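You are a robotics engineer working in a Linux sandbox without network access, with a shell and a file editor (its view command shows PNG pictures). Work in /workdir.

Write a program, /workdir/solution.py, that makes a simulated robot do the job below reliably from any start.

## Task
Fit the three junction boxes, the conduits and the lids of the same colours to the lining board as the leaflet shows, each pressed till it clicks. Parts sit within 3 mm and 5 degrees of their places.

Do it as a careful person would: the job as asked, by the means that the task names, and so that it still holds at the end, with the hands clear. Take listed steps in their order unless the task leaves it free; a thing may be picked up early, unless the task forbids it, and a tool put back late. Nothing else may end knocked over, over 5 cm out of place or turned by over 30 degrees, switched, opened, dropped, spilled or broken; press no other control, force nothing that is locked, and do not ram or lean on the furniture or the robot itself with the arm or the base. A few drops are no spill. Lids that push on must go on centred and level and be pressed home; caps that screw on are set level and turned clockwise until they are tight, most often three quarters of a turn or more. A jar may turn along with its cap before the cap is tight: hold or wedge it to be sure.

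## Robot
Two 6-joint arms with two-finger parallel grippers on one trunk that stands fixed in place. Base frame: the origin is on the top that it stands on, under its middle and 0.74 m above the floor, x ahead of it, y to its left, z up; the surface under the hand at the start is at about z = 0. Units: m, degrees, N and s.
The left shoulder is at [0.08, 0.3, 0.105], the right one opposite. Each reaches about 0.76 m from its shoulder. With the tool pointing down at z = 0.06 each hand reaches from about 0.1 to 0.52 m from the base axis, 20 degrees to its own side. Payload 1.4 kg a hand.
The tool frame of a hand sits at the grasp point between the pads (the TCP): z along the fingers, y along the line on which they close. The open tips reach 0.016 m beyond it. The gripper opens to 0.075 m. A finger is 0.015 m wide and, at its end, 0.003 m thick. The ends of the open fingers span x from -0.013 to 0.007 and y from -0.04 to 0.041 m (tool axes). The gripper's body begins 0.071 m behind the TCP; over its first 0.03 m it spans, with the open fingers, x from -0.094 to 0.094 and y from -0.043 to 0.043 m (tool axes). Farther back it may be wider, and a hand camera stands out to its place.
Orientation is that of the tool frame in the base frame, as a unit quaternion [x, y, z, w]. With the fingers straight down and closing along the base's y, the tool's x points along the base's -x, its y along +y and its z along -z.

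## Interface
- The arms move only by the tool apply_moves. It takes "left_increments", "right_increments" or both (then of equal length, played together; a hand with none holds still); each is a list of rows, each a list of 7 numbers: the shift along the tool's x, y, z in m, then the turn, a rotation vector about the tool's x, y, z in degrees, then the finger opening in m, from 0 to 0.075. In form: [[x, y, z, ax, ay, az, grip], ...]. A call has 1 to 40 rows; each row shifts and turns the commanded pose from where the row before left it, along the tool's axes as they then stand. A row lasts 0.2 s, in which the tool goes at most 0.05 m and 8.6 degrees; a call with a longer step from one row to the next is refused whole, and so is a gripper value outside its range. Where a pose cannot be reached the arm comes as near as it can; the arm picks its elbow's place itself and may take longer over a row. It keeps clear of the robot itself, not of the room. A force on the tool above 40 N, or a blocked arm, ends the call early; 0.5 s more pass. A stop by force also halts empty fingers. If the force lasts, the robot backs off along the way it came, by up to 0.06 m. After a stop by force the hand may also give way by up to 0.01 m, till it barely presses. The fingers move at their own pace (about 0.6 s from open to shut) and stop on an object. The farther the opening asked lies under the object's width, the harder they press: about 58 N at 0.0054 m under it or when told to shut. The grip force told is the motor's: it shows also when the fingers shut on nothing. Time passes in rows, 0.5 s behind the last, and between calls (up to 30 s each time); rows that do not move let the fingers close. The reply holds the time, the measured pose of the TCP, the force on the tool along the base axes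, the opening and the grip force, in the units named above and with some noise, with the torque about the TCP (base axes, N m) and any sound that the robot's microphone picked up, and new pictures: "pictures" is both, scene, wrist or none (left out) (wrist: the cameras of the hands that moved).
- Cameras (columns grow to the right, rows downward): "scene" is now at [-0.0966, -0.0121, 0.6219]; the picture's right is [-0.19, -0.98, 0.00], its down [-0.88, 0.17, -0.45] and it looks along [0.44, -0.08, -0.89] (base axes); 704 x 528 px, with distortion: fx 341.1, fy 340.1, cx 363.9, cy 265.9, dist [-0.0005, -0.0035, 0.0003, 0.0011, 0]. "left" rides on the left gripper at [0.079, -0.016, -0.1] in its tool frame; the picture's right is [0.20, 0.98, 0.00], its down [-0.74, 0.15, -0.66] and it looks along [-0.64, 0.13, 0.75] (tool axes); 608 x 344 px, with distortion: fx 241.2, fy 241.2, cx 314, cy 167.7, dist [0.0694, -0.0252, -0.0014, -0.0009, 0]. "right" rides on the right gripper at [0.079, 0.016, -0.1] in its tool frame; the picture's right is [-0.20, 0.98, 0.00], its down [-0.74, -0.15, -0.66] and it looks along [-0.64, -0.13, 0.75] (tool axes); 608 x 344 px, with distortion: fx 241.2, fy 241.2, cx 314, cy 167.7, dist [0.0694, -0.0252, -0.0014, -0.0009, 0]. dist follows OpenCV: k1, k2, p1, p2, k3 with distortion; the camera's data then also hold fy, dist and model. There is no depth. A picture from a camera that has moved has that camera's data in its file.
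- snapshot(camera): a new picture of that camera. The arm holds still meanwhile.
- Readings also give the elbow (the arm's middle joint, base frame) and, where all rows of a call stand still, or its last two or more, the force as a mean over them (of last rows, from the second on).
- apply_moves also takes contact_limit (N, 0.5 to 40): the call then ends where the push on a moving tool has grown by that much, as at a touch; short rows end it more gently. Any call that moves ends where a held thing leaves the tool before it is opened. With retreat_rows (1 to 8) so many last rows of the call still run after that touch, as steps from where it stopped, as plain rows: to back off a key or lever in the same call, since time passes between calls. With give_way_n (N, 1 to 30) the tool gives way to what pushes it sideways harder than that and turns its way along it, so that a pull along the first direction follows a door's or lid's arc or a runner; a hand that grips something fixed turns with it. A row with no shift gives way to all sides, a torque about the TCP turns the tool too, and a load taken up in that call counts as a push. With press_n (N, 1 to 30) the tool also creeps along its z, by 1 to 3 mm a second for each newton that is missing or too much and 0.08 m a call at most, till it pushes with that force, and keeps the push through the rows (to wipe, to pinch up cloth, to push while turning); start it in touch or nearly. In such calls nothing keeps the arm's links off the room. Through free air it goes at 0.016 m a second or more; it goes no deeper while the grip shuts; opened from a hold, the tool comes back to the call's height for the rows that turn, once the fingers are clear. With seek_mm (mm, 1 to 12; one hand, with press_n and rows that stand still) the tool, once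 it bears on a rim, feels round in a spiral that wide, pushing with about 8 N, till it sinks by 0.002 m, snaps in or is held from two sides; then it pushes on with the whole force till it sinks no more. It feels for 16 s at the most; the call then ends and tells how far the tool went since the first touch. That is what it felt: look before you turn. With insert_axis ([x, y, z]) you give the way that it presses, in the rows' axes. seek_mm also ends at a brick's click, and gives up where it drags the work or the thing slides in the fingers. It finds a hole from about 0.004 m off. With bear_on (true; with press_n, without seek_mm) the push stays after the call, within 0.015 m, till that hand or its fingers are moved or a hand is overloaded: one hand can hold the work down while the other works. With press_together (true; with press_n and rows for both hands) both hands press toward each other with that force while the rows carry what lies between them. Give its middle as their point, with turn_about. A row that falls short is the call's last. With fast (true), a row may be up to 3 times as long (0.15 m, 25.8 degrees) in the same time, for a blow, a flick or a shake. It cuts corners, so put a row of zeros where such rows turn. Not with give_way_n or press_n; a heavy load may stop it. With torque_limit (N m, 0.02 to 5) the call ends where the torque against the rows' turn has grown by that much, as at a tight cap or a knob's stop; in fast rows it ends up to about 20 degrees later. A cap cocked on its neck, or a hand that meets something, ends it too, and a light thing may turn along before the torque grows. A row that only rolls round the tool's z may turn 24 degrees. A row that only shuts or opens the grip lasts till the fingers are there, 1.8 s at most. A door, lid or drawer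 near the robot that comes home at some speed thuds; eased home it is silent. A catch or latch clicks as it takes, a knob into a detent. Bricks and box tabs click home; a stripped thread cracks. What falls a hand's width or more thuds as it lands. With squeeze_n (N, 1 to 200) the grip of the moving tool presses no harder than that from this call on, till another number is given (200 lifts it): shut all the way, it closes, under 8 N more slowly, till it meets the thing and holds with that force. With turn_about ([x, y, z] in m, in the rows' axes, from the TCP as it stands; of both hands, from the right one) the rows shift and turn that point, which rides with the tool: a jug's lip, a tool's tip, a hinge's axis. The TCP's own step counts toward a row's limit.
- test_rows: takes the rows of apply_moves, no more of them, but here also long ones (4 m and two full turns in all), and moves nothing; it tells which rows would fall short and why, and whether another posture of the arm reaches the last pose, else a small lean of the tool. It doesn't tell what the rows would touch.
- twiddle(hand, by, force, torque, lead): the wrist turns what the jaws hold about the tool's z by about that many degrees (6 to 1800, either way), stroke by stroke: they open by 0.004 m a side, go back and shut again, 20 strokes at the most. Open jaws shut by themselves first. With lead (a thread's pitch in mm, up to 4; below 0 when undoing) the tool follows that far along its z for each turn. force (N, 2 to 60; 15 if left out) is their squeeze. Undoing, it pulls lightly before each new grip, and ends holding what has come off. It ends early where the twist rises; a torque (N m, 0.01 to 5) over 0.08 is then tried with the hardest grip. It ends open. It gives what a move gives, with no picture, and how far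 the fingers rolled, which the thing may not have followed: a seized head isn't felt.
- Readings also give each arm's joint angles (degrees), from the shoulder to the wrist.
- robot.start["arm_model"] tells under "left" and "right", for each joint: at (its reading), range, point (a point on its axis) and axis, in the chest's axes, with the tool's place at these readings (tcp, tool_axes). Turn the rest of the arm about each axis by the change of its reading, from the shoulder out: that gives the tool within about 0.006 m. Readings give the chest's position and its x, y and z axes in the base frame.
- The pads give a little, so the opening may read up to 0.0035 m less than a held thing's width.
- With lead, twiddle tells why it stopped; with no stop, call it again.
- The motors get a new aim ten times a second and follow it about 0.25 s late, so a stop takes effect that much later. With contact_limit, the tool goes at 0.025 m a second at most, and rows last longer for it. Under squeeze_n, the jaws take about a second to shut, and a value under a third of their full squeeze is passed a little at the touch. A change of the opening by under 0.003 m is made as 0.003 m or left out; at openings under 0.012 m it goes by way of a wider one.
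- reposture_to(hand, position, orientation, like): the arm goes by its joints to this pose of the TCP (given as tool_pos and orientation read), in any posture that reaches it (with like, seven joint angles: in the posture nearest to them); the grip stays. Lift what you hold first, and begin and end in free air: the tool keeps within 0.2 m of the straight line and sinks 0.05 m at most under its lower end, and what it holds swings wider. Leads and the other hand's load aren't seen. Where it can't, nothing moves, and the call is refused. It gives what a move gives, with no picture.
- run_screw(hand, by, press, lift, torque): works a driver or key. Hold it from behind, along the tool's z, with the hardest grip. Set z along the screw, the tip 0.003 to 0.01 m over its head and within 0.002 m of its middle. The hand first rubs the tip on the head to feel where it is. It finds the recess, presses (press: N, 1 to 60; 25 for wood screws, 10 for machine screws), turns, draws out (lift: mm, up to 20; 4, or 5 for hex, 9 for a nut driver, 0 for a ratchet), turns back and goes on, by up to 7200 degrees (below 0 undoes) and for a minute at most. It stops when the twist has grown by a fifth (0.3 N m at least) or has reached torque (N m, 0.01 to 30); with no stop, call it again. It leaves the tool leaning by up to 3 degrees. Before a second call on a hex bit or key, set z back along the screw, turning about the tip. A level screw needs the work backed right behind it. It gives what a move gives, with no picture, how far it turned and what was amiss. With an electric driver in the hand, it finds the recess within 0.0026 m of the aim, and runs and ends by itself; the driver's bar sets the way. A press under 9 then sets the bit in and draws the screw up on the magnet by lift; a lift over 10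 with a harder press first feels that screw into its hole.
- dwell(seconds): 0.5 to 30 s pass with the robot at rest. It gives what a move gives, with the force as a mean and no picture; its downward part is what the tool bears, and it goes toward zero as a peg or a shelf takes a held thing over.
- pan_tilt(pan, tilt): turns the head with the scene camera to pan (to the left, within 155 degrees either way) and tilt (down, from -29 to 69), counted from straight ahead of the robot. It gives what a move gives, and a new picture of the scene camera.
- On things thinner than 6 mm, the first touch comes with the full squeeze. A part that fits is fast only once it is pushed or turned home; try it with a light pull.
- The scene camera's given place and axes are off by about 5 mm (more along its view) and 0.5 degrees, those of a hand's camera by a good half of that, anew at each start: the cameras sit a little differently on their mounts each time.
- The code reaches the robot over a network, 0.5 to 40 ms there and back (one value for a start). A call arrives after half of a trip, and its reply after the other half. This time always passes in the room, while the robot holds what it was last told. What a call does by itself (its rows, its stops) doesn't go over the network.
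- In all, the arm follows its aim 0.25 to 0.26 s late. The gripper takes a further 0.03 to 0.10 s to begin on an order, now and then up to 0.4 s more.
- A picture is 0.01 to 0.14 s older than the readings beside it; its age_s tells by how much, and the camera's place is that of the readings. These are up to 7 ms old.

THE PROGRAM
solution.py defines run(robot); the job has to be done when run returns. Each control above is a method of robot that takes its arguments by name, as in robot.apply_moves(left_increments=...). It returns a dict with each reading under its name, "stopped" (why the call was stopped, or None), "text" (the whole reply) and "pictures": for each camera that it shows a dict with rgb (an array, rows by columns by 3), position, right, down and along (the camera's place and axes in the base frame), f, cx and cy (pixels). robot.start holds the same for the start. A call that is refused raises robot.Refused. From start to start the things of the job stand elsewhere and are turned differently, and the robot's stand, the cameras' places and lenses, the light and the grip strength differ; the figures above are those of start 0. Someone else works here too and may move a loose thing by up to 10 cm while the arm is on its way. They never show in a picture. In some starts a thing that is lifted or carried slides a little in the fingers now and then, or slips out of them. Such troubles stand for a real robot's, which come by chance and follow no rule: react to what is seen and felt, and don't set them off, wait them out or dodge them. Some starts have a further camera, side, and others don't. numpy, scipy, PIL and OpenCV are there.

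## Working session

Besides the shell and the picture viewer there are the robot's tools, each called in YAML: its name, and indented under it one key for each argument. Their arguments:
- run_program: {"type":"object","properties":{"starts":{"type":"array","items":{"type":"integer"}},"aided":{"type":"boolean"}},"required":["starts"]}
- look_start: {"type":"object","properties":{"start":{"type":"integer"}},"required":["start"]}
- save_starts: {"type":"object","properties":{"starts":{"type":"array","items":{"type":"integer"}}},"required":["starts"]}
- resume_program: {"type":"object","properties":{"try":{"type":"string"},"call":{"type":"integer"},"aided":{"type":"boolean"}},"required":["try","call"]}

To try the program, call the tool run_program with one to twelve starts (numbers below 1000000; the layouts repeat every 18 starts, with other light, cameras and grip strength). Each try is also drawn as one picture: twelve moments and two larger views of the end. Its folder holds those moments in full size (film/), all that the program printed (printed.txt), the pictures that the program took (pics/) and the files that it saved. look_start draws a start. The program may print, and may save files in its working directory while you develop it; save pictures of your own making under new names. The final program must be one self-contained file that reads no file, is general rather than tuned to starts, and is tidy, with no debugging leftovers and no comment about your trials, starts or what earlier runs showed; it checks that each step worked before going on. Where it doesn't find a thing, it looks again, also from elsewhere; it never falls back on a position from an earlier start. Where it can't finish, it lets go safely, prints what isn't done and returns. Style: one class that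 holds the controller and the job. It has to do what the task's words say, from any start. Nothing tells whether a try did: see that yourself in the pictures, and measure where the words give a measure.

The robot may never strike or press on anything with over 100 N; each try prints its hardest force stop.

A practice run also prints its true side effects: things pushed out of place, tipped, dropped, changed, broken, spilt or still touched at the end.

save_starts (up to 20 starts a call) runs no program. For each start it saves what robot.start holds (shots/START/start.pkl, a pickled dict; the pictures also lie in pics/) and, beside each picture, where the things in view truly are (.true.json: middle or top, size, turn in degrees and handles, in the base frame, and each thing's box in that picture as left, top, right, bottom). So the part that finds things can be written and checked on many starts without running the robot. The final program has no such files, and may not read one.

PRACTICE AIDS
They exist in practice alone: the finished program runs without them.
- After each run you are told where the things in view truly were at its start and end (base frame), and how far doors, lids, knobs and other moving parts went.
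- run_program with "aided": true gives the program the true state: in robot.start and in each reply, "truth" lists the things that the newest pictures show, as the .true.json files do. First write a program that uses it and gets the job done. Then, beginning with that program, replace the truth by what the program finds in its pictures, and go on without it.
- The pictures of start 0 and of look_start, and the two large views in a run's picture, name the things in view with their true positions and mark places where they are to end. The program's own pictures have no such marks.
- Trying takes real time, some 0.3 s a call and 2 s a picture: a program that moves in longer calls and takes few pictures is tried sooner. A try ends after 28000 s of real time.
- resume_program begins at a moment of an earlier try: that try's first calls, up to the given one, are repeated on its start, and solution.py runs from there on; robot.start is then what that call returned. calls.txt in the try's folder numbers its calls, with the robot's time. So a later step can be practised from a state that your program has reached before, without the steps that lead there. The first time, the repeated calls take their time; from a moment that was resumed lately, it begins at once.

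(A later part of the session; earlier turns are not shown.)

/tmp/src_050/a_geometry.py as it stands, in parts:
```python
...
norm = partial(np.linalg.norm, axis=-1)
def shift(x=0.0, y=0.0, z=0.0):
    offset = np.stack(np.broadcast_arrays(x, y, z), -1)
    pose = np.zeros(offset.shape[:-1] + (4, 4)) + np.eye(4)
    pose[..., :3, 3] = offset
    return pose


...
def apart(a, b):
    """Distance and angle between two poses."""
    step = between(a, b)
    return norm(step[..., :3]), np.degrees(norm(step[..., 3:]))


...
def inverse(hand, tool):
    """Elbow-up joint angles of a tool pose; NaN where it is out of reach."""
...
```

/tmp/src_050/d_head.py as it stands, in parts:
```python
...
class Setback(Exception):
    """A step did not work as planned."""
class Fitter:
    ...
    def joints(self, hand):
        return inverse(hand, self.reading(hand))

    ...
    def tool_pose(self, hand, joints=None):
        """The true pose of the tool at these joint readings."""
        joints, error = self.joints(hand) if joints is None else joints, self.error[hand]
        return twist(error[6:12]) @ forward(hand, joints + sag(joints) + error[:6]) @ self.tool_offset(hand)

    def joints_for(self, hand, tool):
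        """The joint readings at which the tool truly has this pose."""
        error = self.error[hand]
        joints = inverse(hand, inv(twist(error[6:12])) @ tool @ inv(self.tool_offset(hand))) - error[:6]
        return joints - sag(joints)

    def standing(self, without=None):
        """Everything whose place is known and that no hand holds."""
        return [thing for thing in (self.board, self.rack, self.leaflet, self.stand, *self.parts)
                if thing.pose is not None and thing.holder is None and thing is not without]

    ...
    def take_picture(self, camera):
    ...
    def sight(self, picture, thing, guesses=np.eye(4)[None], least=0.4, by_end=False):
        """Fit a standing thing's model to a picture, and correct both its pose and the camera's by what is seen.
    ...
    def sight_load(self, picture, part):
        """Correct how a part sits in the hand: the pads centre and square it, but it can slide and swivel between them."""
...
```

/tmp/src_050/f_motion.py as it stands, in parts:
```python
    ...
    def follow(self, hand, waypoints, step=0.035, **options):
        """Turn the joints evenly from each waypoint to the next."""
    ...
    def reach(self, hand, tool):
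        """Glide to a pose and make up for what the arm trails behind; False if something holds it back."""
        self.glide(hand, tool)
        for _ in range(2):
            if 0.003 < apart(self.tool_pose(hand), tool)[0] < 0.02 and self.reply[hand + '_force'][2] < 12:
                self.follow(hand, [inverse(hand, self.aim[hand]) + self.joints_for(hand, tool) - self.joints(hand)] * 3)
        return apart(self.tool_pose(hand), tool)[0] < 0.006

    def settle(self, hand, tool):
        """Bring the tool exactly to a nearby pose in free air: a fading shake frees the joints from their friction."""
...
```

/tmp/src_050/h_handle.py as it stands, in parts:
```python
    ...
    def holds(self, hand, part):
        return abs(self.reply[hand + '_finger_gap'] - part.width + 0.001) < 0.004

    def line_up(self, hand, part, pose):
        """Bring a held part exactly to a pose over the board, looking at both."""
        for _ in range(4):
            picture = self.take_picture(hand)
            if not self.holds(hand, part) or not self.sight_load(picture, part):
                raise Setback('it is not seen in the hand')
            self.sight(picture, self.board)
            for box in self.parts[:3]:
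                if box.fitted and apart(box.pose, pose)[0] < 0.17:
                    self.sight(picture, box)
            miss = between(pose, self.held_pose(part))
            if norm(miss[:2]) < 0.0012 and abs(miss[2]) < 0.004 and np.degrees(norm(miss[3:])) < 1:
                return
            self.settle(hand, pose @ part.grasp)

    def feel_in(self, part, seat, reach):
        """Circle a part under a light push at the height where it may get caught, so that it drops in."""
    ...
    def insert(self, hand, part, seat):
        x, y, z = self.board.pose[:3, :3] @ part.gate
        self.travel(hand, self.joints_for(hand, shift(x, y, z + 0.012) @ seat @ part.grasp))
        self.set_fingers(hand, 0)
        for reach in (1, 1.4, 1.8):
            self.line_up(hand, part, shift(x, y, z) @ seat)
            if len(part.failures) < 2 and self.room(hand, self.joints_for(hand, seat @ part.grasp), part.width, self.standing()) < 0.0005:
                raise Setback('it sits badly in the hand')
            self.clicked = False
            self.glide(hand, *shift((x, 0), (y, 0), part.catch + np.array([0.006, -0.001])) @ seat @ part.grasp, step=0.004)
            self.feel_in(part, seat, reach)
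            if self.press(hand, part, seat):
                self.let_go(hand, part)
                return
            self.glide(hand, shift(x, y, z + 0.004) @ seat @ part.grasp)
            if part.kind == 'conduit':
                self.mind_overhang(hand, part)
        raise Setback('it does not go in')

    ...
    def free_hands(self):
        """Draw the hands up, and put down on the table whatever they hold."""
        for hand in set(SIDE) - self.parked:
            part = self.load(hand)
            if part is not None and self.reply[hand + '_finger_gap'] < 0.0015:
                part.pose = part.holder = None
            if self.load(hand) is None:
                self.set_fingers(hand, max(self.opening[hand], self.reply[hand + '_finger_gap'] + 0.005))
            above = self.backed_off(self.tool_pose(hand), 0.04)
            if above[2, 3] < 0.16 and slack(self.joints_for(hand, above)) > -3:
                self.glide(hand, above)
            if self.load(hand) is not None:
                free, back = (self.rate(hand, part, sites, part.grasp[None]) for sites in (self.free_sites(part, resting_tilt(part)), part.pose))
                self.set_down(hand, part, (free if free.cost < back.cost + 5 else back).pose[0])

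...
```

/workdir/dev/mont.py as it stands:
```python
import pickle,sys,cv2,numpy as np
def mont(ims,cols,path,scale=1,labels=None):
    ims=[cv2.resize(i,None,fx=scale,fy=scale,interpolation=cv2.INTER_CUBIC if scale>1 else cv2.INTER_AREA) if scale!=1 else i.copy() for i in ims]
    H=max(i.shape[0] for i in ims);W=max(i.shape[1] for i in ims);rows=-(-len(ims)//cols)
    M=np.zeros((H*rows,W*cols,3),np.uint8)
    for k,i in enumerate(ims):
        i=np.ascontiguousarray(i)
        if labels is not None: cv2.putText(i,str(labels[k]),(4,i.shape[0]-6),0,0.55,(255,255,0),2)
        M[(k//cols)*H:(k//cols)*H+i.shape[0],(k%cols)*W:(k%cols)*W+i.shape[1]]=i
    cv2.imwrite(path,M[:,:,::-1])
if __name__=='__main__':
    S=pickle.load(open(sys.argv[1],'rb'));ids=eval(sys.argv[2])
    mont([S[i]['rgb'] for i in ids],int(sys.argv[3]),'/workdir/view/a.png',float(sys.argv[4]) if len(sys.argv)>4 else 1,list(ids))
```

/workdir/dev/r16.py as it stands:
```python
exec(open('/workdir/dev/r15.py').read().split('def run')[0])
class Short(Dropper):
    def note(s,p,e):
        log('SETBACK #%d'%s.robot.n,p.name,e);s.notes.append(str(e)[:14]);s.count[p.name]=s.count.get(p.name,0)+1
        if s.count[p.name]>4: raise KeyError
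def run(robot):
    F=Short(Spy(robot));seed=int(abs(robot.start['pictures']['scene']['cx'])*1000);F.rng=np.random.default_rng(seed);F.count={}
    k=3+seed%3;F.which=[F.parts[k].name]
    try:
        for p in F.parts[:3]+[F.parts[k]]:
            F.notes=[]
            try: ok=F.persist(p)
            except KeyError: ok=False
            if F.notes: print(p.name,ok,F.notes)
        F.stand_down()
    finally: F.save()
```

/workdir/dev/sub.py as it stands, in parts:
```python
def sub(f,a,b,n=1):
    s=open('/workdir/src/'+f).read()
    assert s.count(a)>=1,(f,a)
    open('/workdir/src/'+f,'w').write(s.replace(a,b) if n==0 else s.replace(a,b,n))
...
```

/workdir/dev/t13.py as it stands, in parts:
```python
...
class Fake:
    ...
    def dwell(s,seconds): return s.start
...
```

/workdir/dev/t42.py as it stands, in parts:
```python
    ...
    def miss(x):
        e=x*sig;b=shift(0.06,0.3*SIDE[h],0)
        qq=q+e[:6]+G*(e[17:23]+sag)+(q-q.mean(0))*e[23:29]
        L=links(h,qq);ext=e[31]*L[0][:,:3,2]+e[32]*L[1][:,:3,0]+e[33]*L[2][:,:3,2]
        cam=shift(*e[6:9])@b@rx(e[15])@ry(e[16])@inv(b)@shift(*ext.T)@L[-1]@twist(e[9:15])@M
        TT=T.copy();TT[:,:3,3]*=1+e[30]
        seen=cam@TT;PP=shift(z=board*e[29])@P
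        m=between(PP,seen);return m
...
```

```bash
cd /workdir; f(){ grep -v "settle\|sight board" runs/050_start$1/log.txt | sed 's/  */ /g' | cut -c1-170 | grep -B$3 -A$4 "SETBACK #$2"; }; f 235 64 12 22; echo; f 232 245 14 24
```

```text
 #51 fingers 0.0647 0.0653 0.0
 #52 glide True err [ 0.6 -0.6 1.1] 0.19 F [-0.9, -0.2, -2.6]
 pic11 #53 sight orange box True fit 0.85 0.74 0.74 0.72 348 moved [-0.2 0.3 0.4 -0.1 0.2 -0.3] cam [ 0. -0. 0. -0. -0. -0.]
 CHECK orange box t 118.8 real 240
 plan blue box right tilt 0 stage [ 100. -100. 12. 0. 0. 45.] cost 2.4 q [-12. 44. 65. 54. -5. -29.] -> [ 82. -20. 141. 43. -7. -39.] 1.3s
 vantage [ 2. -10. -3. 4. -5. -0.]
 pic12 #55 sight blue box True fit 0.79 0.68 0.61 0.72 367 moved [ 9. -1.9 0. -0. -0. -1.6] cam [ 0.5 -0.8 -1. 0.2 0. 0.1]
 plan blue box right tilt 0 stage [ 100. -100. 12. 0. 0. 45.] cost 0.9 q [-13. 46. 60. 57. -6. -29.] -> [ 82. -20. 141. 43. -7. -39.] 1.3s
 pic13 #57 sight blue box True fit 0.78 375 moved [ 0.4 0.3 0. -0. -0. 0. ] cam [-0.5 -0.3 0.5 0.1 0. 0. ]
 pic14 #61 sight blue box True fit 0.78 377 moved [-0.2 1.1 0.1 -0. -0. 0.2] cam [-0.6 0. 0.5 0.1 -0. 0. ]
 #62 glide True err [-2.6 -0. -7.4] 0.78 F [2.0, -0.7, -0.1]
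 #64 reach False err [ 3.4 -1.1 5.2] F [4.1, -1.4, -0.2]
SETBACK #64 blue box the fingers met something
 #65 fingers 0.0799 0.0749 0.0
 #66 glide True err [-2. -0. -0.9] 0.15 F [-10.2, 3.0, -3.3]
 pic15 #78 sight rack True fit 0.50 781 moved [-0.8 3.6 0. -0. -0. 2.1] cam [ 0.2 0. 0. 0. -0. 0. ]
 pic16 #78 sight blue box True fit 0.64 0.57 0.71 0.75 235 moved [ -1.4 -0.2 -0. 0. 0. -87.4] cam [ 0.2 -0. -0. -0. -0. 0. ]
 pic16 #78 sight green box True fit 0.74 0.80 0.73 0.68 380 moved [ 0. -0.3 -0. 0. 0. 90.3] cam [ 0. 0.1 -0. 0. -0. -0. ]
 pic16 #78 sight orange lid False fit 0.93 15 moved [0. 0. 0. 0. 0. 0.] cam [ 0. 0. 0. -0. 0. -0.]
 pic16 #78 sight blue lid True fit 0.87 127 moved [-1. -1.5 0. 0. -0. -2.3] cam [ 0. -0.1 0. -0. -0. 0. ]
 pic16 #78 sight green lid True fit 0.78 126 moved [ 0. 0.1 -0. -0. 0. -1. ] cam [ 0. 0. -0. 0. -0. -0.]
 plan blue box right tilt 0 stage [ 100. -100. 12. 0. 0. 45.] cost 3.3 q [-12. 44. 64. 55. -5. -27.] -> [ 82. -20. 141. 43. -7. -39.] 2.1s
 vantage [ 2. -10. -3. 4. -5. -0.]
 pic18 FALLEN blue box [0.78 0.76 0.76] True [ 546.5 -412.1 12. 0. 0. -40.5] tilt 0 [[0.549, -0.406, 0.027]]
 pic18 #81 sight blue box True fit 0.79 0.66 0.55 0.69 379 moved [-0.3 0.1 -0. -0. -0. 0.1] cam [-0. 0.8 -0.2 0. 0. 0. ]
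 plan blue box right tilt 0 stage [ 100. -100. 12. 0. 0. 45.] cost 2.0 q [-13. 46. 60. 57. -6. -29.] -> [ 82. -20. 141. 43. -7. -39.] 3.7s
 pic19 #83 sight blue box True fit 0.78 405 moved [ 0.5 -0. 0. -0. -0. 0.2] cam [-0.1 -0.7 0.5 0.1 -0. 0. ]
 pic20 #87 sight blue box True fit 0.79 377 moved [ 0.1 0.8 0.1 -0. -0. -0.1] cam [-0.3 -0.1 0.3 0.1 -0. -0. ]
 #88 glide True err [-0.4 0.2 -0.2] 0.16 F [3.5, -1.0, 0.4]
 #88 reach True err [-0.4 0.2 -0.2] F [3.5, -1.0, 0.4]
 #89 fingers 0 0.0557 15.5
 #90 glide True err [-1.4 0.3 0.5] 0.28 F [-8.4, 1.6, -3.4]
 pic21 load True fit 0.64 17 in tool [ 1.8 -0. 1.2 -0. 0. 0. ]
 #96 glide True err [-0.7 -0.7 2.3] 0.48 F [-1.8, -1.0, 6.2]
 #100 fingers 0.0747 0.0746 0.1

 CHECK medium conduit t 519.3 real 938
 plan long conduit left tilt 0 final cost 0.2 q [41. 33. 86. 59. 2. 84.] -> [-42. 27. 83. 60. 7. -52.] 4.8s
 vantage [ -7. -2. -4. 4. -20. 7.]
 pic49 #228 sight long conduit True fit 0.99 76 moved [ 3.9 1.6 -0. 0. -0. -0.3] cam [-0.6 -0.1 -0.1 0. 0. 0. ]
 plan long conduit left tilt 0 final cost -1.3 q [42. 33. 86. 58. 2. 83.] -> [-42. 27. 84. 60. 7. -52.] 1.0s
 pic50 #230 sight long conduit True fit 1.00 181 moved [-0. 0.7 -0. 0. 0.1 0.2] cam [-0.5 0.7 0.4 -0.1 -0.1 -0. ]
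 pic51 #234 sight long conduit True fit 1.00 179 moved [-0. -0.1 -0. -0. 0. -0.2] cam [-0.1 0.5 0.5 0. 0. -0. ]
 #235 glide True err [-0.7 1.3 2.6] 0.26 F [2.7, 0.7, 1.8]
 #235 reach True err [-0.7 1.3 2.6] F [2.7, 0.7, 1.8]
 #236 fingers 0 0.0192 12.8
 #237 glide True err [ 1. -0.4 -0.3] 0.26 F [-3.1, -2.9, -3.4]
 #240 fingers 0 0.0187 51.2
 pic52 load True fit 0.45 25 in tool [ 0.3 0.1 0.1 -0. -2.2 0. ]
 pic53 load False fit 0.33 17 in tool [ 0.3 0.1 0.1 -0. -2.2 0. ]
SETBACK #245 long conduit it is not seen in the hand
 #246 glide True err [ 0.6 -0. 0.6] 0.10 F [-0.3, 1.4, -2.9]
 pic54 load True fit 1.00 9 in tool [-0. 0.1 0.5 -0. 0. 0.1]
 #252 glide True err [1.1 0.5 3.6] 0.54 F [0.3, 0.8, 2.1]
 #256 fingers 0.0317 0.0316 0.0
 #257 glide True err [0.7 0.3 1.5] 0.56 F [-0.1, -0.9, -1.3]
 pic55 #258 sight long conduit True fit 1.00 179 moved [-0.9 2.3 0. -0. -0. 0.2] cam [-0.5 0. 0.6 0.1 0. 0. ]
 pic56 #270 sight rack True fit 0.73 785 moved [ 2.2 1.5 0. 0. -0. 0.3] cam [ 0.4 -0.1 -0. -0. -0. -0. ]
 pic57 #270 sight orange lid True fit 0.87 133 moved [ 0.5 -1.9 0. 0. 0. 0. ] cam [ 0.1 -0.1 -0. -0. -0. 0. ]
 pic57 #270 sight blue lid True fit 0.90 133 moved [ 0.1 -1.7 0. 0. 0. 0.2] cam [ 0. 0. -0. -0. -0. -0.]
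 pic57 #270 sight green lid True fit 0.90 137 moved [-0.8 -2.8 0. 0. -0. -1.1] cam [ 0. -0.1 0. -0. 0. 0. ]
 plan long conduit left tilt 0 final cost 0.7 q [ 31. 33. 84. 60. -6. -85.] -> [-41. 23. 87. 54. 1. -53.] 1.7s
 vantage [ 7. -2. -3. 6. 30. -7.]
 pic59 FALLEN long conduit [0.87 0.82 0.81] True [390.4 544.5 10. 0. 0. 128.7] tilt 0 [[0.397, 0.543, 0.01]]
 pic59 #273 sight long conduit True fit 0.79 70 moved [ 0.4 -0.9 0. -0. 0. 0.5] cam [-0.1 -0. -0. 0. -0. 0. ]
 plan long conduit left tilt 0 final cost -0.8 q [ 31. 33. 85. 59. -6. -85.] -> [-41. 23. 87. 54. 1. -53.] 1.1s
 pic60 #275 sight long conduit True fit 0.79 165 moved [ 0. 0.4 -0. 0. -0. -0.4] cam [ 0.1 0.3 0.3 -0.1 -0. -0. ]
 pic61 #279 sight long conduit True fit 0.72 165 moved [ 0. -0.7 0. 0. -0. 0.1] cam [-0.1 -0.2 0.2 -0. -0. -0. ]
 #280 glide True err [-0.1 -0. -0.7] 0.23 F [0.9, 0.4, 1.4]
 #280 reach True err [-0.1 -0. -0.7] F [0.9, 0.4, 1.4]
 #281 fingers 0 0.0192 12.6
 #282 glide True err [ 0.7 0. -2.9] 0.27 F [3.8, 3.8, -1.5]
 #284 fingers 0 0.0186 52.9
 pic62 load True fit 0.47 17 in tool [ 0.1 -0. 0.3 -0. -0.1 -0. ]
 pic63 load True fit 0.48 17 in tool [ 0.1 -0.1 0.4 -0. -0. -0. ]
```

```bash
cd /workdir/dev; cat rv.py | head -30; grep -h "reach" ../runs/04[5]_start*/log.txt ../runs/050_start*/log.txt | sed 's/[][,]/ /g' | awk '{e=sqrt($5*$5+$6*$6+$7*$7); print int(e)}' | sort -n | uniq -c; grep -h "load" ../runs/04[5]_start*/log.txt ../runs/050_start*/log.txt | awk '{print int($5*20)/20}' | sort -n | uniq -c | tr '\n' ' '
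```

```text
# rv.py tag "[(run,pic),...]" : magenta = replayed fit, yellow = recorded
from ov import *
R=pickle.load(open('/tmp/reg_%s.pkl'%sys.argv[1],'rb'));ims=[];lab=[]
for r,i in eval(sys.argv[2]):
    for (run,j,name),v in R.items():
        if run.endswith(str(r)) and j==i and (name!='board' or len([k for k in R if k[:2]==(run,j)])==1):
            F,p=rebuild(loadrun(run),i);t=named(F,name);im=None
            if v[5] is not None: im=draw(p.rgb,p,[(t.model,v[5])]+F.scene(p,t),2,None,(255,255,0))
            im=draw(p.rgb,p,[(t.model,v[3])]+F.scene(p,t),2,im);ims.append(im[:480,400:850] if name!='board' else cv2.resize(im,(450,480)));lab.append('%s/%d %.2f'%(r,i,v[2]))
mont(ims,min(4,len(ims)),'/workdir/view/a.png',1,lab)
     61 0
    138 1
     70 2
      3 3
      1 4
      2 6
      1 0.3       1 0.4       4 0.45       7 0.5      17 0.55      46 0.6      72 0.65     117 0.7     111 0.75     111 0.8      60 0.85      31 0.9      22 0.95       1 1 
```

```bash
cd /workdir/dev; python3 - <<'E'
from sub import *
sub('f_motion.py','''        for _ in range(2):
            if 0.003 < apart(self.tool_pose(hand), tool)[0] < 0.02 and self.reply[hand + '_force'][2] < 12:
                self.follow(hand, [inverse(hand, self.aim[hand]) + self.joints_for(hand, tool) - self.joints(hand)] * 3)
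''','''        for gain in (0.8, 0.6, 0.5, 0.5):
            if 0.003 < apart(self.tool_pose(hand), tool)[0] < 0.02 and self.reply[hand + '_force'][2] < 12:
                self.follow(hand, [inverse(hand, self.aim[hand]) + gain * (self.joints_for(hand, tool) - self.joints(hand))] * 3)
''')
sub('h_handle.py','''        """Bring a held part exactly to a pose over the board, looking at both."""
        for _ in range(4):
            picture = self.take_picture(hand)
            if not self.holds(hand, part) or not self.sight_load(picture, part):
                raise Setback('it is not seen in the hand')
            self.sight(picture, self.board)
''','''        """Bring a held part exactly to a pose over the board, looking at both; False if the part could not be made out."""
        seen = False
        for _ in range(4):
            if not self.holds(hand, part):
                raise Setback('it has slipped')
            picture = self.take_picture(hand)
            seen |= self.sight_load(picture, part)
            self.sight(picture, self.board)
''')
sub('h_handle.py','''            if norm(miss[:2]) < 0.0012 and abs(miss[2]) < 0.004 and np.degrees(norm(miss[3:])) < 1:
                return
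            self.settle(hand, pose @ part.grasp)
''','''            if norm(miss[:2]) < 0.0012 and abs(miss[2]) < 0.004 and np.degrees(norm(miss[3:])) < 1:
                break
            self.settle(hand, pose @ part.grasp)
        return seen
''')
sub('h_handle.py','''            self.line_up(hand, part, shift(x, y, z) @ seat)
            if len(part.failures) < 2 and self.room(hand, self.joints_for(hand, seat @ part.grasp), part.width, self.standing()) < 0.0005:
                raise Setback('it sits badly in the hand')
''','''            seen = self.line_up(hand, part, shift(x, y, z) @ seat)
            room = self.room(hand, self.joints_for(hand, seat @ part.grasp), part.width, self.standing())
            if len(part.failures) < 2 and (room < 0.0005 or not seen):
                raise Setback('it does not seem to sit well in the hand')
''')
E
cd /workdir; f(){ grep -v "settle\|sight board" runs/050_start$1/log.txt | sed 's/  */ /g' | cut -c1-170 | grep -B$3 -A$4 "SETBACK #$2"; }; f 213 65 6 22; echo; f 225 138 12 3
```

```text
 pic14 #61 sight blue box True fit 0.81 402 moved [ 0.7 -1.1 0. -0. -0. 0.3] cam [-0.3 -0.4 -0.3 0. -0. -0. ]
 #62 glide True err [-1.7 -0.9 -1.9] 0.38 F [-2.9, 3.2, -0.1]
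 #62 reach True err [-1.7 -0.9 -1.9] F [-2.9, 3.2, -0.1]
 #63 fingers 0 0.0557 17.4
 #64 glide True err [ 0.8 -0.9 0.7] 0.25 F [1.3, -2.3, -0.9]
 #65 apply_moves {} STOP stopped in row 26 (right hand): the held thing left the tool; the commanded pose is now the measured one {}
SETBACK #65 blue box the arm was stopped
 #68 glide True err [ 0.4 1.9 -0.7] 0.13 F [0.4, 1.4, 1.7]
 #72 fingers 0.019 0.019 0.0
 #73 glide True err [ 0.5 -1. 0.5] 0.26 F [0.0, -0.5, -2.6]
 pic15 #74 sight blue box False fit 0.00 409 moved [0. 0. 0. 0. 0. 0.] cam [ 0. 0. 0. -0. 0. -0.]
SETBACK #74 blue box it is not where it was seen
 #75 fingers 0.024 0.024 0.1
 #76 glide True err [ 0.7 -0.2 0.4] 0.27 F [-0.8, -2.6, -2.3]
 pic18 #88 sight rack True fit 0.63 778 moved [-0.6 1.4 0. 0. -0. 0. ] cam [-0.1 -0.1 0.1 -0. 0. -0. ]
 pic18 #88 sight blue box True fit 0.54 0.55 0.59 0.59 409 moved [ 0.2 -1. 0. 0. -0. -93.5] cam [-0. -0. -0. -0. 0. -0.]
 pic17 #88 sight green box True fit 0.47 0.75 0.76 0.56 218 moved [ -1.5 -0.7 0. 0. 0. 175.6] cam [-0.2 -0.3 -0. -0. 0. -0. ]
 pic17 #88 sight orange lid True fit 0.93 129 moved [-1.2 -0.7 0. -0. -0. -0.4] cam [-0. -0.3 0. -0. 0. 0. ]
 pic17 #88 sight blue lid True fit 0.95 127 moved [ 0.5 0.9 -0. -0. 0. 1.6] cam [-0. 0. -0. 0. 0. -0.]
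 pic17 #88 sight green lid True fit 0.86 129 moved [ 0.3 -1.5 0. 0. 0. 1.7] cam [-0. -0.1 0. -0. 0. 0. ]
 plan blue box right tilt 0 final cost 4.2 q [ 28. 23. 89. 68. 2. -55.] -> [ -9. -4. 123. 61. 2. 5.] 0.1s
 vantage [ 4. -6. -8. 8. -8. -3.]
 pic19 FALLEN blue box [0.93 0.93 0.93] True [ 340.5 -96.2 51. 0.3 -0.4 -115.8] tilt 0 [[0.343, -0.097, 0.067]]
 pic19 #91 sight blue box True fit 0.93 0.76 0.59 0.73 407 moved [-0. -0.1 0.1 -0.5 0.1 -0. ] cam [-0. -0. 0.1 -0. 0. -0. ]
 plan blue box right tilt 0 stage [140. 100. 12. 0. 0. 180.] cost 3.0 q [ 33. 12. 103. 52. 11. 27.] -> [ 79. 29. 87. 61. -13. -81.] 1.6s
 pic20 #93 sight blue box True fit 0.90 420 moved [ 0.4 -1.2 0.4 0.1 0.1 0.4] cam [-1. 0.2 0.5 -0. -0. -0. ]
 pic21 #96 sight blue box True fit 0.89 423 moved [ 0.4 0.4 -0.1 -0.1 -0.1 -0.2] cam [ 0.2 0.1 0.1 -0. 0. 0. ]
 #97 glide True err [0.1 0.3 0.2] 0.32 F [1.9, 2.6, 0.7]
 #97 reach True err [0.1 0.3 0.2] F [1.9, 2.6, 0.7]

 pic30 #123 sight green box True fit 0.79 435 moved [0.2 0.6 0. 0. 0. 0.2] cam [-0.3 -0.5 -0.1 -0. -0. -0. ]
 #124 glide True err [-0.2 0. 4.7] 0.33 F [0.1, -0.9, 2.2]
 #125 reach True err [ 0.2 0.1 -1.4] F [1.3, -1.1, 1.2]
 #126 fingers 0 0.0556 16.0
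 #127 glide True err [-0. 1.5 -6.3] 0.92 F [0.4, 0.1, -2.9]
 #129 fingers 0 0.0552 49.4
 pic31 load True fit 0.63 17 in tool [1.7 0.2 2. 0. 2.9 0. ]
 pic31 #130 sight blue box False fit 0.00 0 moved [ 0. -0. 0. -0. 0. -0.] cam [ 0. 0. 0. 0. 0. -0.]
 pic32 load True fit 0.71 17 in tool [ 1.3 0.3 2.3 0. 2.9 -0. ]
 pic32 #134 sight blue box False fit 0.00 0 moved [ 0. -0. 0. -0. 0. -0.] cam [ 0. -0. 0. 0. 0. -0.]
 pic33 load True fit 0.71 17 in tool [ 1.4 0.2 2.1 0. 3. -0. ]
 pic33 #138 sight blue box False fit 0.00 0 moved [ 0. -0. 0. -0. 0. -0.] cam [-0. 0. 0. 0. 0. -0.]
SETBACK #138 green box it sits badly in the hand
 #139 glide True err [-0.5 1.4 0.4] 0.28 F [-4.4, 6.4, -3.0]
 pic34 load True fit 0.68 17 in tool [ 1.3 0.2 2.3 0. 3. -0. ]
 #145 glide True err [-0.9 -1.1 4. ] 0.45 F [0.1, 0.8, 1.3]
```

```bash
cd /workdir/dev; python3 - <<'E'
from sub import *
sub('h_handle.py','''        """Draw the hands up, and put down on the table whatever they hold."""
''','''        """Draw the hands up, and put down on the table whatever they hold; fingers that lost a part take a moment to shut."""
        self.reply = self.robot.dwell(seconds=1.5)
''')
E
cd ..; ./mk r16
```

```text
(no output)
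```

run_program:
  starts: [236,237,238,239,240,241,242,243]
  aided: true

```text
start 236: the program ran to its end; ended at 628 s after 261 calls; force stops 0; side effects: none; picture: runs/051_start236/film.png
truly, at the start (base frame, m): junction box middle [0.245, -0.337, 0.027], turned -177.0 degrees; box lid middle [0.304, -0.449, 0.014], turned -119.0 degrees; junction box middle [0.387, -0.268, 0.027], turned -167.0 degrees; box lid middle [0.146, -0.188, 0.014], turned -180.0 degrees; junction box middle [0.299, -0.256, 0.027], turned -87.0 degrees; box lid middle [0.55, -0.429, 0.014], turned 36.0 degrees; long conduit middle [0.365, 0.466, 0.01], turned -20.0 degrees; medium conduit middle [0.36, 0.344, 0.022], turned 0.0 degrees; short conduit middle [0.461, 0.264, 0.01], turned 168.0 degrees; leaflet middle [0.582, -0.079, 0.133], turned -97.0 degrees; insulating tape middle [0.71, 0.5, 0.01], turned -90.0 degrees
truly, at the end (base frame, m): junction box middle [0.255, 0.13, 0.056], turned -90.0 degrees; box lid middle [0.304, -0.449, 0.014], turned -119.0 degrees; junction box middle [0.255, -0.13, 0.056], turned -90.0 degrees; box lid middle [0.146, -0.188, 0.014], turned -180.0 degrees; junction box middle [0.395, -0.13, 0.056], turned -90.0 degrees; box lid middle [0.55, -0.429, 0.014], turned 36.0 degrees; long conduit middle [0.365, 0.466, 0.01], turned -20.0 degrees; medium conduit middle [0.36, 0.344, 0.022], turned 0.0 degrees; short conduit middle [0.325, -0.13, 0.064], turned 89.0 degrees
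green box True ['it is not wher']
short conduit True ['let go']

start 237: the program ran to its end; ended at 603 s after 272 calls; force stops 0; side effects: none; picture: runs/051_start237/film.png
truly, at the start (base frame, m): junction box middle [0.515, -0.262, 0.027], turned -37.0 degrees; box lid middle [0.459, -0.507, 0.014], turned 155.0 degrees; junction box middle [0.362, -0.378, 0.027], turned 21.0 degrees; box lid middle [0.311, -0.495, 0.014], turned -63.0 degrees; junction box middle [0.242, -0.308, 0.027], turned 49.0 degrees; box lid middle [0.193, -0.48, 0.014], turned 73.0 degrees; long conduit middle [0.351, 0.499, 0.01], turned -4.0 degrees; medium conduit middle [0.36, 0.344, 0.022], turned 0.0 degrees; short conduit middle [0.302, 0.218, 0.012], turned -86.0 degrees; leaflet middle [0.569, 0.088, 0.133], turned -75.0 degrees; insulating tape middle [0.71, 0.5, 0.01], turned -90.0 degrees
truly, at the end (base frame, m): junction box middle [0.255, 0.13, 0.056], turned -90.0 degrees; box lid middle [0.459, -0.507, 0.014], turned 155.0 degrees; junction box middle [0.255, -0.13, 0.056], turned -90.0 degrees; box lid middle [0.311, -0.495, 0.014], turned -63.0 degrees; junction box middle [0.395, -0.13, 0.056], turned -90.0 degrees; box lid middle [0.193, -0.48, 0.014], turned 73.0 degrees; long conduit middle [0.351, 0.499, 0.01], turned -4.0 degrees; medium conduit middle [0.36, 0.344, 0.022], turned 0.0 degrees; short conduit middle [0.325, -0.13, 0.064], turned -103.0 degrees
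short conduit True ['let go']

start 238: the program ran to its end; ended at 680 s after 288 calls; force stops 0; side effects: none; picture: runs/051_start238/film.png
truly, at the start (base frame, m): junction box middle [0.126, -0.618, 0.027], turned -34.0 degrees; box lid middle [0.274, -0.551, 0.014], turned -173.0 degrees; junction box middle [0.394, -0.513, 0.027], turned 66.0 degrees; box lid middle [0.136, -0.499, 0.014], turned 63.0 degrees; junction box middle [0.514, -0.696, 0.027], turned -65.0 degrees; box lid middle [0.585, -0.59, 0.014], turned -117.0 degrees; long conduit middle [0.288, 0.267, 0.01], turned 22.0 degrees; medium conduit middle [0.237, 0.064, 0.016], turned 31.0 degrees; short conduit middle [0.476, -0.134, 0.01], turned -176.0 degrees; insulating tape middle [0.71, 0.3, 0.01], turned -90.0 degrees
truly, at the end (base frame, m): junction box middle [0.255, -0.07, 0.056], turned -90.0 degrees; box lid middle [0.274, -0.551, 0.014], turned -173.0 degrees; junction box middle [0.255, -0.33, 0.056], turned -90.0 degrees; box lid middle [0.136, -0.499, 0.014], turned 63.0 degrees; junction box middle [0.395, -0.33, 0.056], turned -90.0 degrees; box lid middle [0.585, -0.59, 0.014], turned -117.0 degrees; long conduit middle [0.288, 0.267, 0.01], turned 22.0 degrees; medium conduit middle [0.237, 0.064, 0.016], turned 31.0 degrees; short conduit middle [0.485, -0.165, 0.03], turned 72.0 degrees
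short conduit False ['let go', 'it is not wher', 'it is not wher', 'it is not wher', 'it is not wher']

start 239: the program ran to its end; ended at 574 s after 246 calls; force stops 0; side effects: none; picture: runs/051_start239/film.png
truly, at the start (base frame, m): junction box middle [0.182, -0.092, 0.027], turned 83.0 degrees; box lid middle [0.294, -0.302, 0.014], turned -19.0 degrees; junction box middle [0.465, -0.136, 0.027], turned 15.0 degrees; box lid middle [0.181, -0.177, 0.014], turned -118.0 degrees; junction box middle [0.428, -0.259, 0.027], turned 133.0 degrees; box lid middle [0.342, -0.113, 0.014], turned 42.0 degrees; long conduit middle [0.375, 0.717, 0.01], turned 35.0 degrees; medium conduit middle [0.256, 0.506, 0.017], turned -170.0 degrees; short conduit middle [0.325, 0.442, 0.01], turned 80.0 degrees; leaflet middle [0.614, 0.198, 0.133], turned -78.0 degrees
truly, at the end (base frame, m): junction box middle [0.255, 0.33, 0.056], turned -90.0 degrees; box lid middle [0.294, -0.302, 0.014], turned -19.0 degrees; junction box middle [0.255, 0.07, 0.056], turned -90.0 degrees; box lid middle [0.181, -0.177, 0.014], turned -118.0 degrees; junction box middle [0.395, 0.07, 0.056], turned -90.0 degrees; box lid middle [0.342, -0.113, 0.014], turned 42.0 degrees; long conduit middle [0.375, 0.717, 0.01], turned 35.0 degrees; medium conduit middle [0.256, 0.506, 0.017], turned -170.0 degrees; short conduit middle [0.325, 0.07, 0.064], turned -90.0 degrees
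orange box True ['it is not wher']
short conduit True ['let go']

start 240: the program ran to its end; ended at 656 s after 290 calls; force stops 0; side effects: none; picture: runs/051_start240/film.png
truly, at the start (base frame, m): junction box middle [0.314, -0.243, 0.027], turned 86.0 degrees; box lid middle [0.35, -0.07, 0.014], turned 44.0 degrees; junction box middle [0.551, -0.225, 0.027], turned -167.0 degrees; box lid middle [0.144, -0.161, 0.014], turned -46.0 degrees; junction box middle [0.16, -0.051, 0.027], turned 176.0 degrees; box lid middle [0.12, 0.104, 0.014], turned 170.0 degrees; long conduit middle [0.357, 0.7, 0.01], turned -6.0 degrees; medium conduit middle [0.36, 0.544, 0.022], turned 0.0 degrees; short conduit middle [0.472, 0.242, 0.01], turned 3.0 degrees; leaflet middle [0.639, 0.246, 0.133], turned -90.0 degrees
truly, at the end (base frame, m): junction box middle [0.255, 0.33, 0.056], turned -90.0 degrees; box lid middle [0.35, -0.07, 0.014], turned 44.0 degrees; junction box middle [0.255, 0.07, 0.056], turned -90.0 degrees; box lid middle [0.144, -0.161, 0.014], turned -46.0 degrees; junction box middle [0.395, 0.07, 0.056], turned -89.0 degrees; box lid middle [0.12, 0.104, 0.014], turned 170.0 degrees; long conduit middle [0.357, 0.7, 0.01], turned -6.0 degrees; medium conduit middle [0.36, 0.544, 0.022], turned 0.0 degrees; short conduit middle [0.325, 0.07, 0.064], turned 89.0 degrees
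orange box True ['it is not wher']
short conduit True ['let go']

start 241: the program ran to its end; ended at 538 s after 241 calls; force stops 0; side effects: none; picture: runs/051_start241/film.png
truly, at the start (base frame, m): junction box middle [0.116, -0.04, 0.027], turned 66.0 degrees; box lid middle [0.501, -0.182, 0.014], turned -16.0 degrees; junction box middle [0.474, -0.072, 0.027], turned 171.0 degrees; box lid middle [0.3, -0.196, 0.014], turned -107.0 degrees; junction box middle [0.339, -0.106, 0.027], turned -17.0 degrees; box lid middle [0.399, -0.226, 0.014], turned 75.0 degrees; long conduit middle [0.36, 0.606, 0.022], turned 0.0 degrees; medium conduit middle [0.445, 0.444, 0.01], turned 8.0 degrees; short conduit middle [0.433, 0.666, 0.01], turned 94.0 degrees; leaflet middle [0.611, 0.188, 0.133], turned -89.0 degrees
truly, at the end (base frame, m): junction box middle [0.255, 0.33, 0.056], turned -90.0 degrees; box lid middle [0.501, -0.182, 0.014], turned -16.0 degrees; junction box middle [0.255, 0.07, 0.056], turned -90.0 degrees; box lid middle [0.3, -0.196, 0.014], turned -107.0 degrees; junction box middle [0.395, 0.07, 0.056], turned -90.0 degrees; box lid middle [0.399, -0.226, 0.014], turned 75.0 degrees; long conduit middle [0.36, 0.606, 0.022], turned 0.0 degrees; medium conduit middle [0.445, 0.444, 0.01], turned 8.0 degrees; short conduit middle [0.325, 0.07, 0.064], turned 90.0 degrees
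green box True ['it is not wher']
short conduit True ['let go']

start 242: the program ran to its end; ended at 569 s after 260 calls; force stops 0; side effects: none; picture: runs/051_start242/film.png
truly, at the start (base frame, m): junction box middle [0.331, -0.179, 0.027], turned 121.0 degrees; box lid middle [0.526, -0.366, 0.014], turned 19.0 degrees; junction box middle [0.289, -0.35, 0.027], turned -147.0 degrees; box lid middle [0.452, -0.184, 0.014], turned 102.0 degrees; junction box middle [0.118, -0.12, 0.027], turned -140.0 degrees; box lid middle [0.39, -0.329, 0.014], turned -39.0 degrees; long conduit middle [0.36, 0.506, 0.022], turned 0.0 degrees; medium conduit middle [0.36, 0.444, 0.022], turned 0.0 degrees; short conduit middle [0.36, 0.384, 0.022], turned -90.0 degrees; leaflet middle [0.567, 0.132, 0.133], turned -88.0 degrees; insulating tape middle [0.71, 0.6, 0.01], turned -90.0 degrees
truly, at the end (base frame, m): junction box middle [0.255, 0.23, 0.056], turned -90.0 degrees; box lid middle [0.526, -0.366, 0.014], turned 19.0 degrees; junction box middle [0.255, -0.03, 0.056], turned -90.0 degrees; box lid middle [0.452, -0.184, 0.014], turned 102.0 degrees; junction box middle [0.395, -0.03, 0.056], turned -90.0 degrees; box lid middle [0.39, -0.329, 0.014], turned -39.0 degrees; long conduit middle [0.36, 0.506, 0.022], turned 0.0 degrees; medium conduit middle [0.36, 0.446, 0.022], turned 0.0 degrees; short conduit middle [0.325, -0.03, 0.064], turned 90.0 degrees
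short conduit True ['let go']

start 243: the program ran to its end; ended at 593 s after 259 calls; force stops 0; side effects: none; picture: runs/051_start243/film.png
truly, at the start (base frame, m): junction box middle [0.325, -0.225, 0.027], turned 159.0 degrees; box lid middle [0.426, -0.39, 0.014], turned -41.0 degrees; junction box middle [0.531, -0.231, 0.027], turned -9.0 degrees; box lid middle [0.268, -0.33, 0.014], turned 59.0 degrees; junction box middle [0.175, -0.241, 0.027], turned -172.0 degrees; long conduit middle [0.301, 0.535, 0.01], turned -175.0 degrees; medium conduit middle [0.479, 0.289, 0.01], turned 178.0 degrees; short conduit middle [0.239, 0.331, 0.01], turned -104.0 degrees; leaflet middle [0.559, 0.047, 0.133], turned -91.0 degrees; insulating tape middle [0.71, 0.55, 0.01], turned -90.0 degrees
truly, at the end (base frame, m): junction box middle [0.255, 0.18, 0.056], turned -90.0 degrees; box lid middle [0.426, -0.39, 0.014], turned -41.0 degrees; junction box middle [0.255, -0.08, 0.056], turned -89.0 degrees; box lid middle [0.268, -0.33, 0.014], turned 59.0 degrees; junction box middle [0.395, -0.08, 0.056], turned -90.0 degrees; box lid middle [0.152, -0.401, 0.014], turned -54.0 degrees; long conduit middle [0.301, 0.535, 0.01], turned -175.0 degrees; medium conduit middle [0.479, 0.289, 0.01], turned 178.0 degrees; short conduit middle [0.325, -0.08, 0.064], turned -90.0 degrees
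short conduit True ['let go']
```

```bash
cd /workdir; grep -v "settle\|sight board" runs/051_start238/log.txt | sed 's/  */ /g' | cut -c1-170 | grep -A32 DROP | grep -v " lid \| rack"; cat dev/pm.py; sed -i "s/seed=int(abs(robot.start\['pictures'\]\['scene'\]\['cx'\])\*1000)/seed=int(robot.start['pictures']['scene']['rgb'].sum())/; s/k=3+seed%3/k=4+seed%2/" dev/r16.py; grep -n seed dev/r16.py; ./mk r16
```

```text
DROP short conduit [ 451.7 -167.7 97. 0.2 -6.9 -2. ]
 #206 fingers 0.075 0.0748 0.1
 #208 fingers 0 0.0 40.5
SETBACK #208 short conduit let go
 #210 fingers 0.005 0.006 0.2
 #211 glide True err [0.2 0. 0.6] 0.20 F [-2.5, -1.2, -2.9]
 plan short conduit right tilt 0 stage [120. 100. 10. 0. 0. 90.] cost 4.4 q [ 19. 45. 66. 62. -21. -51.] -> [ 76. 16. 110. 36. 5. 17.] 11.8s
 vantage [ 2. -3. -8. 11. -0. -2.]
 pic48 FALLEN short conduit [0.54 0.48 0.46] False [ 521. -183.3 10. 0. 0. 141. ] tilt 0 [[0.485, -0.165, 0.03]]
 pic48 #226 sight short conduit True fit 0.42 89 moved [27. 9.6 -0.1 -0. -0.1 14.8] cam [ 0.5 0.3 -0.2 -0. -0. 0.1]
 plan short conduit right tilt 0 final cost -0.3 q [ 17. 45. 66. 64. -12. -35.] -> [ -5. -0. 117. 55. -0. 10.] 0.5s
 pic49 #228 sight short conduit False fit 0.35 81 moved [ 0. -0. 0. 0. 0. 0.] cam [ 0. 0. 0. -0. 0. 0.]
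SETBACK #228 short conduit it is not where it was seen
 #230 fingers 0.0341 0.0341 0.1
 #231 glide True err [-0.9 -0.6 -3.7] 0.65 F [-5.4, -1.7, -3.7]
 plan short conduit right tilt 0 stage [120. 100. 10. 0. 0. 90.] cost 6.8 q [ 19. 44. 68. 61. -21. -48.] -> [ 76. 15. 111. 36. 5. 17.] 11.5s
 vantage [ -1. -9. -2. 11. 0. -39.]
 pic53 FALLEN short conduit [0.44 0.42 0.41] False [ 524. -183.3 10. 0. 0. 144. ] tilt 0 [[0.485, -0.165, 0.03]]
 pic53 #246 sight short conduit False fit 0.27 55 moved [ 0. 0. 0. 0. 0. -0.] cam [ 0. -0. 0. -0. 0. 0.]
SETBACK #246 short conduit it is not where it was seen
 #248 fingers 0.0796 0.0746 0.0
 #249 glide True err [0.2 0.8 1.1] 0.28 F [-0.3, -0.3, -1.5]
import sys,cv2
from mont import mont
d='/workdir/runs/'+sys.argv[1]+'/pics/';n=sys.argv[2].split(',')
mont([cv2.imread(d+x+'.png')[:,:,::-1] for x in n],int(sys.argv[3]),'/workdir/view/a.png',float(sys.argv[4]),n)
7:    F=Short(Spy(robot));seed=int(robot.start['pictures']['scene']['rgb'].sum());F.rng=np.random.default_rng(seed);F.count={}
8:    k=4+seed%2;F.which=[F.parts[k].name]
```

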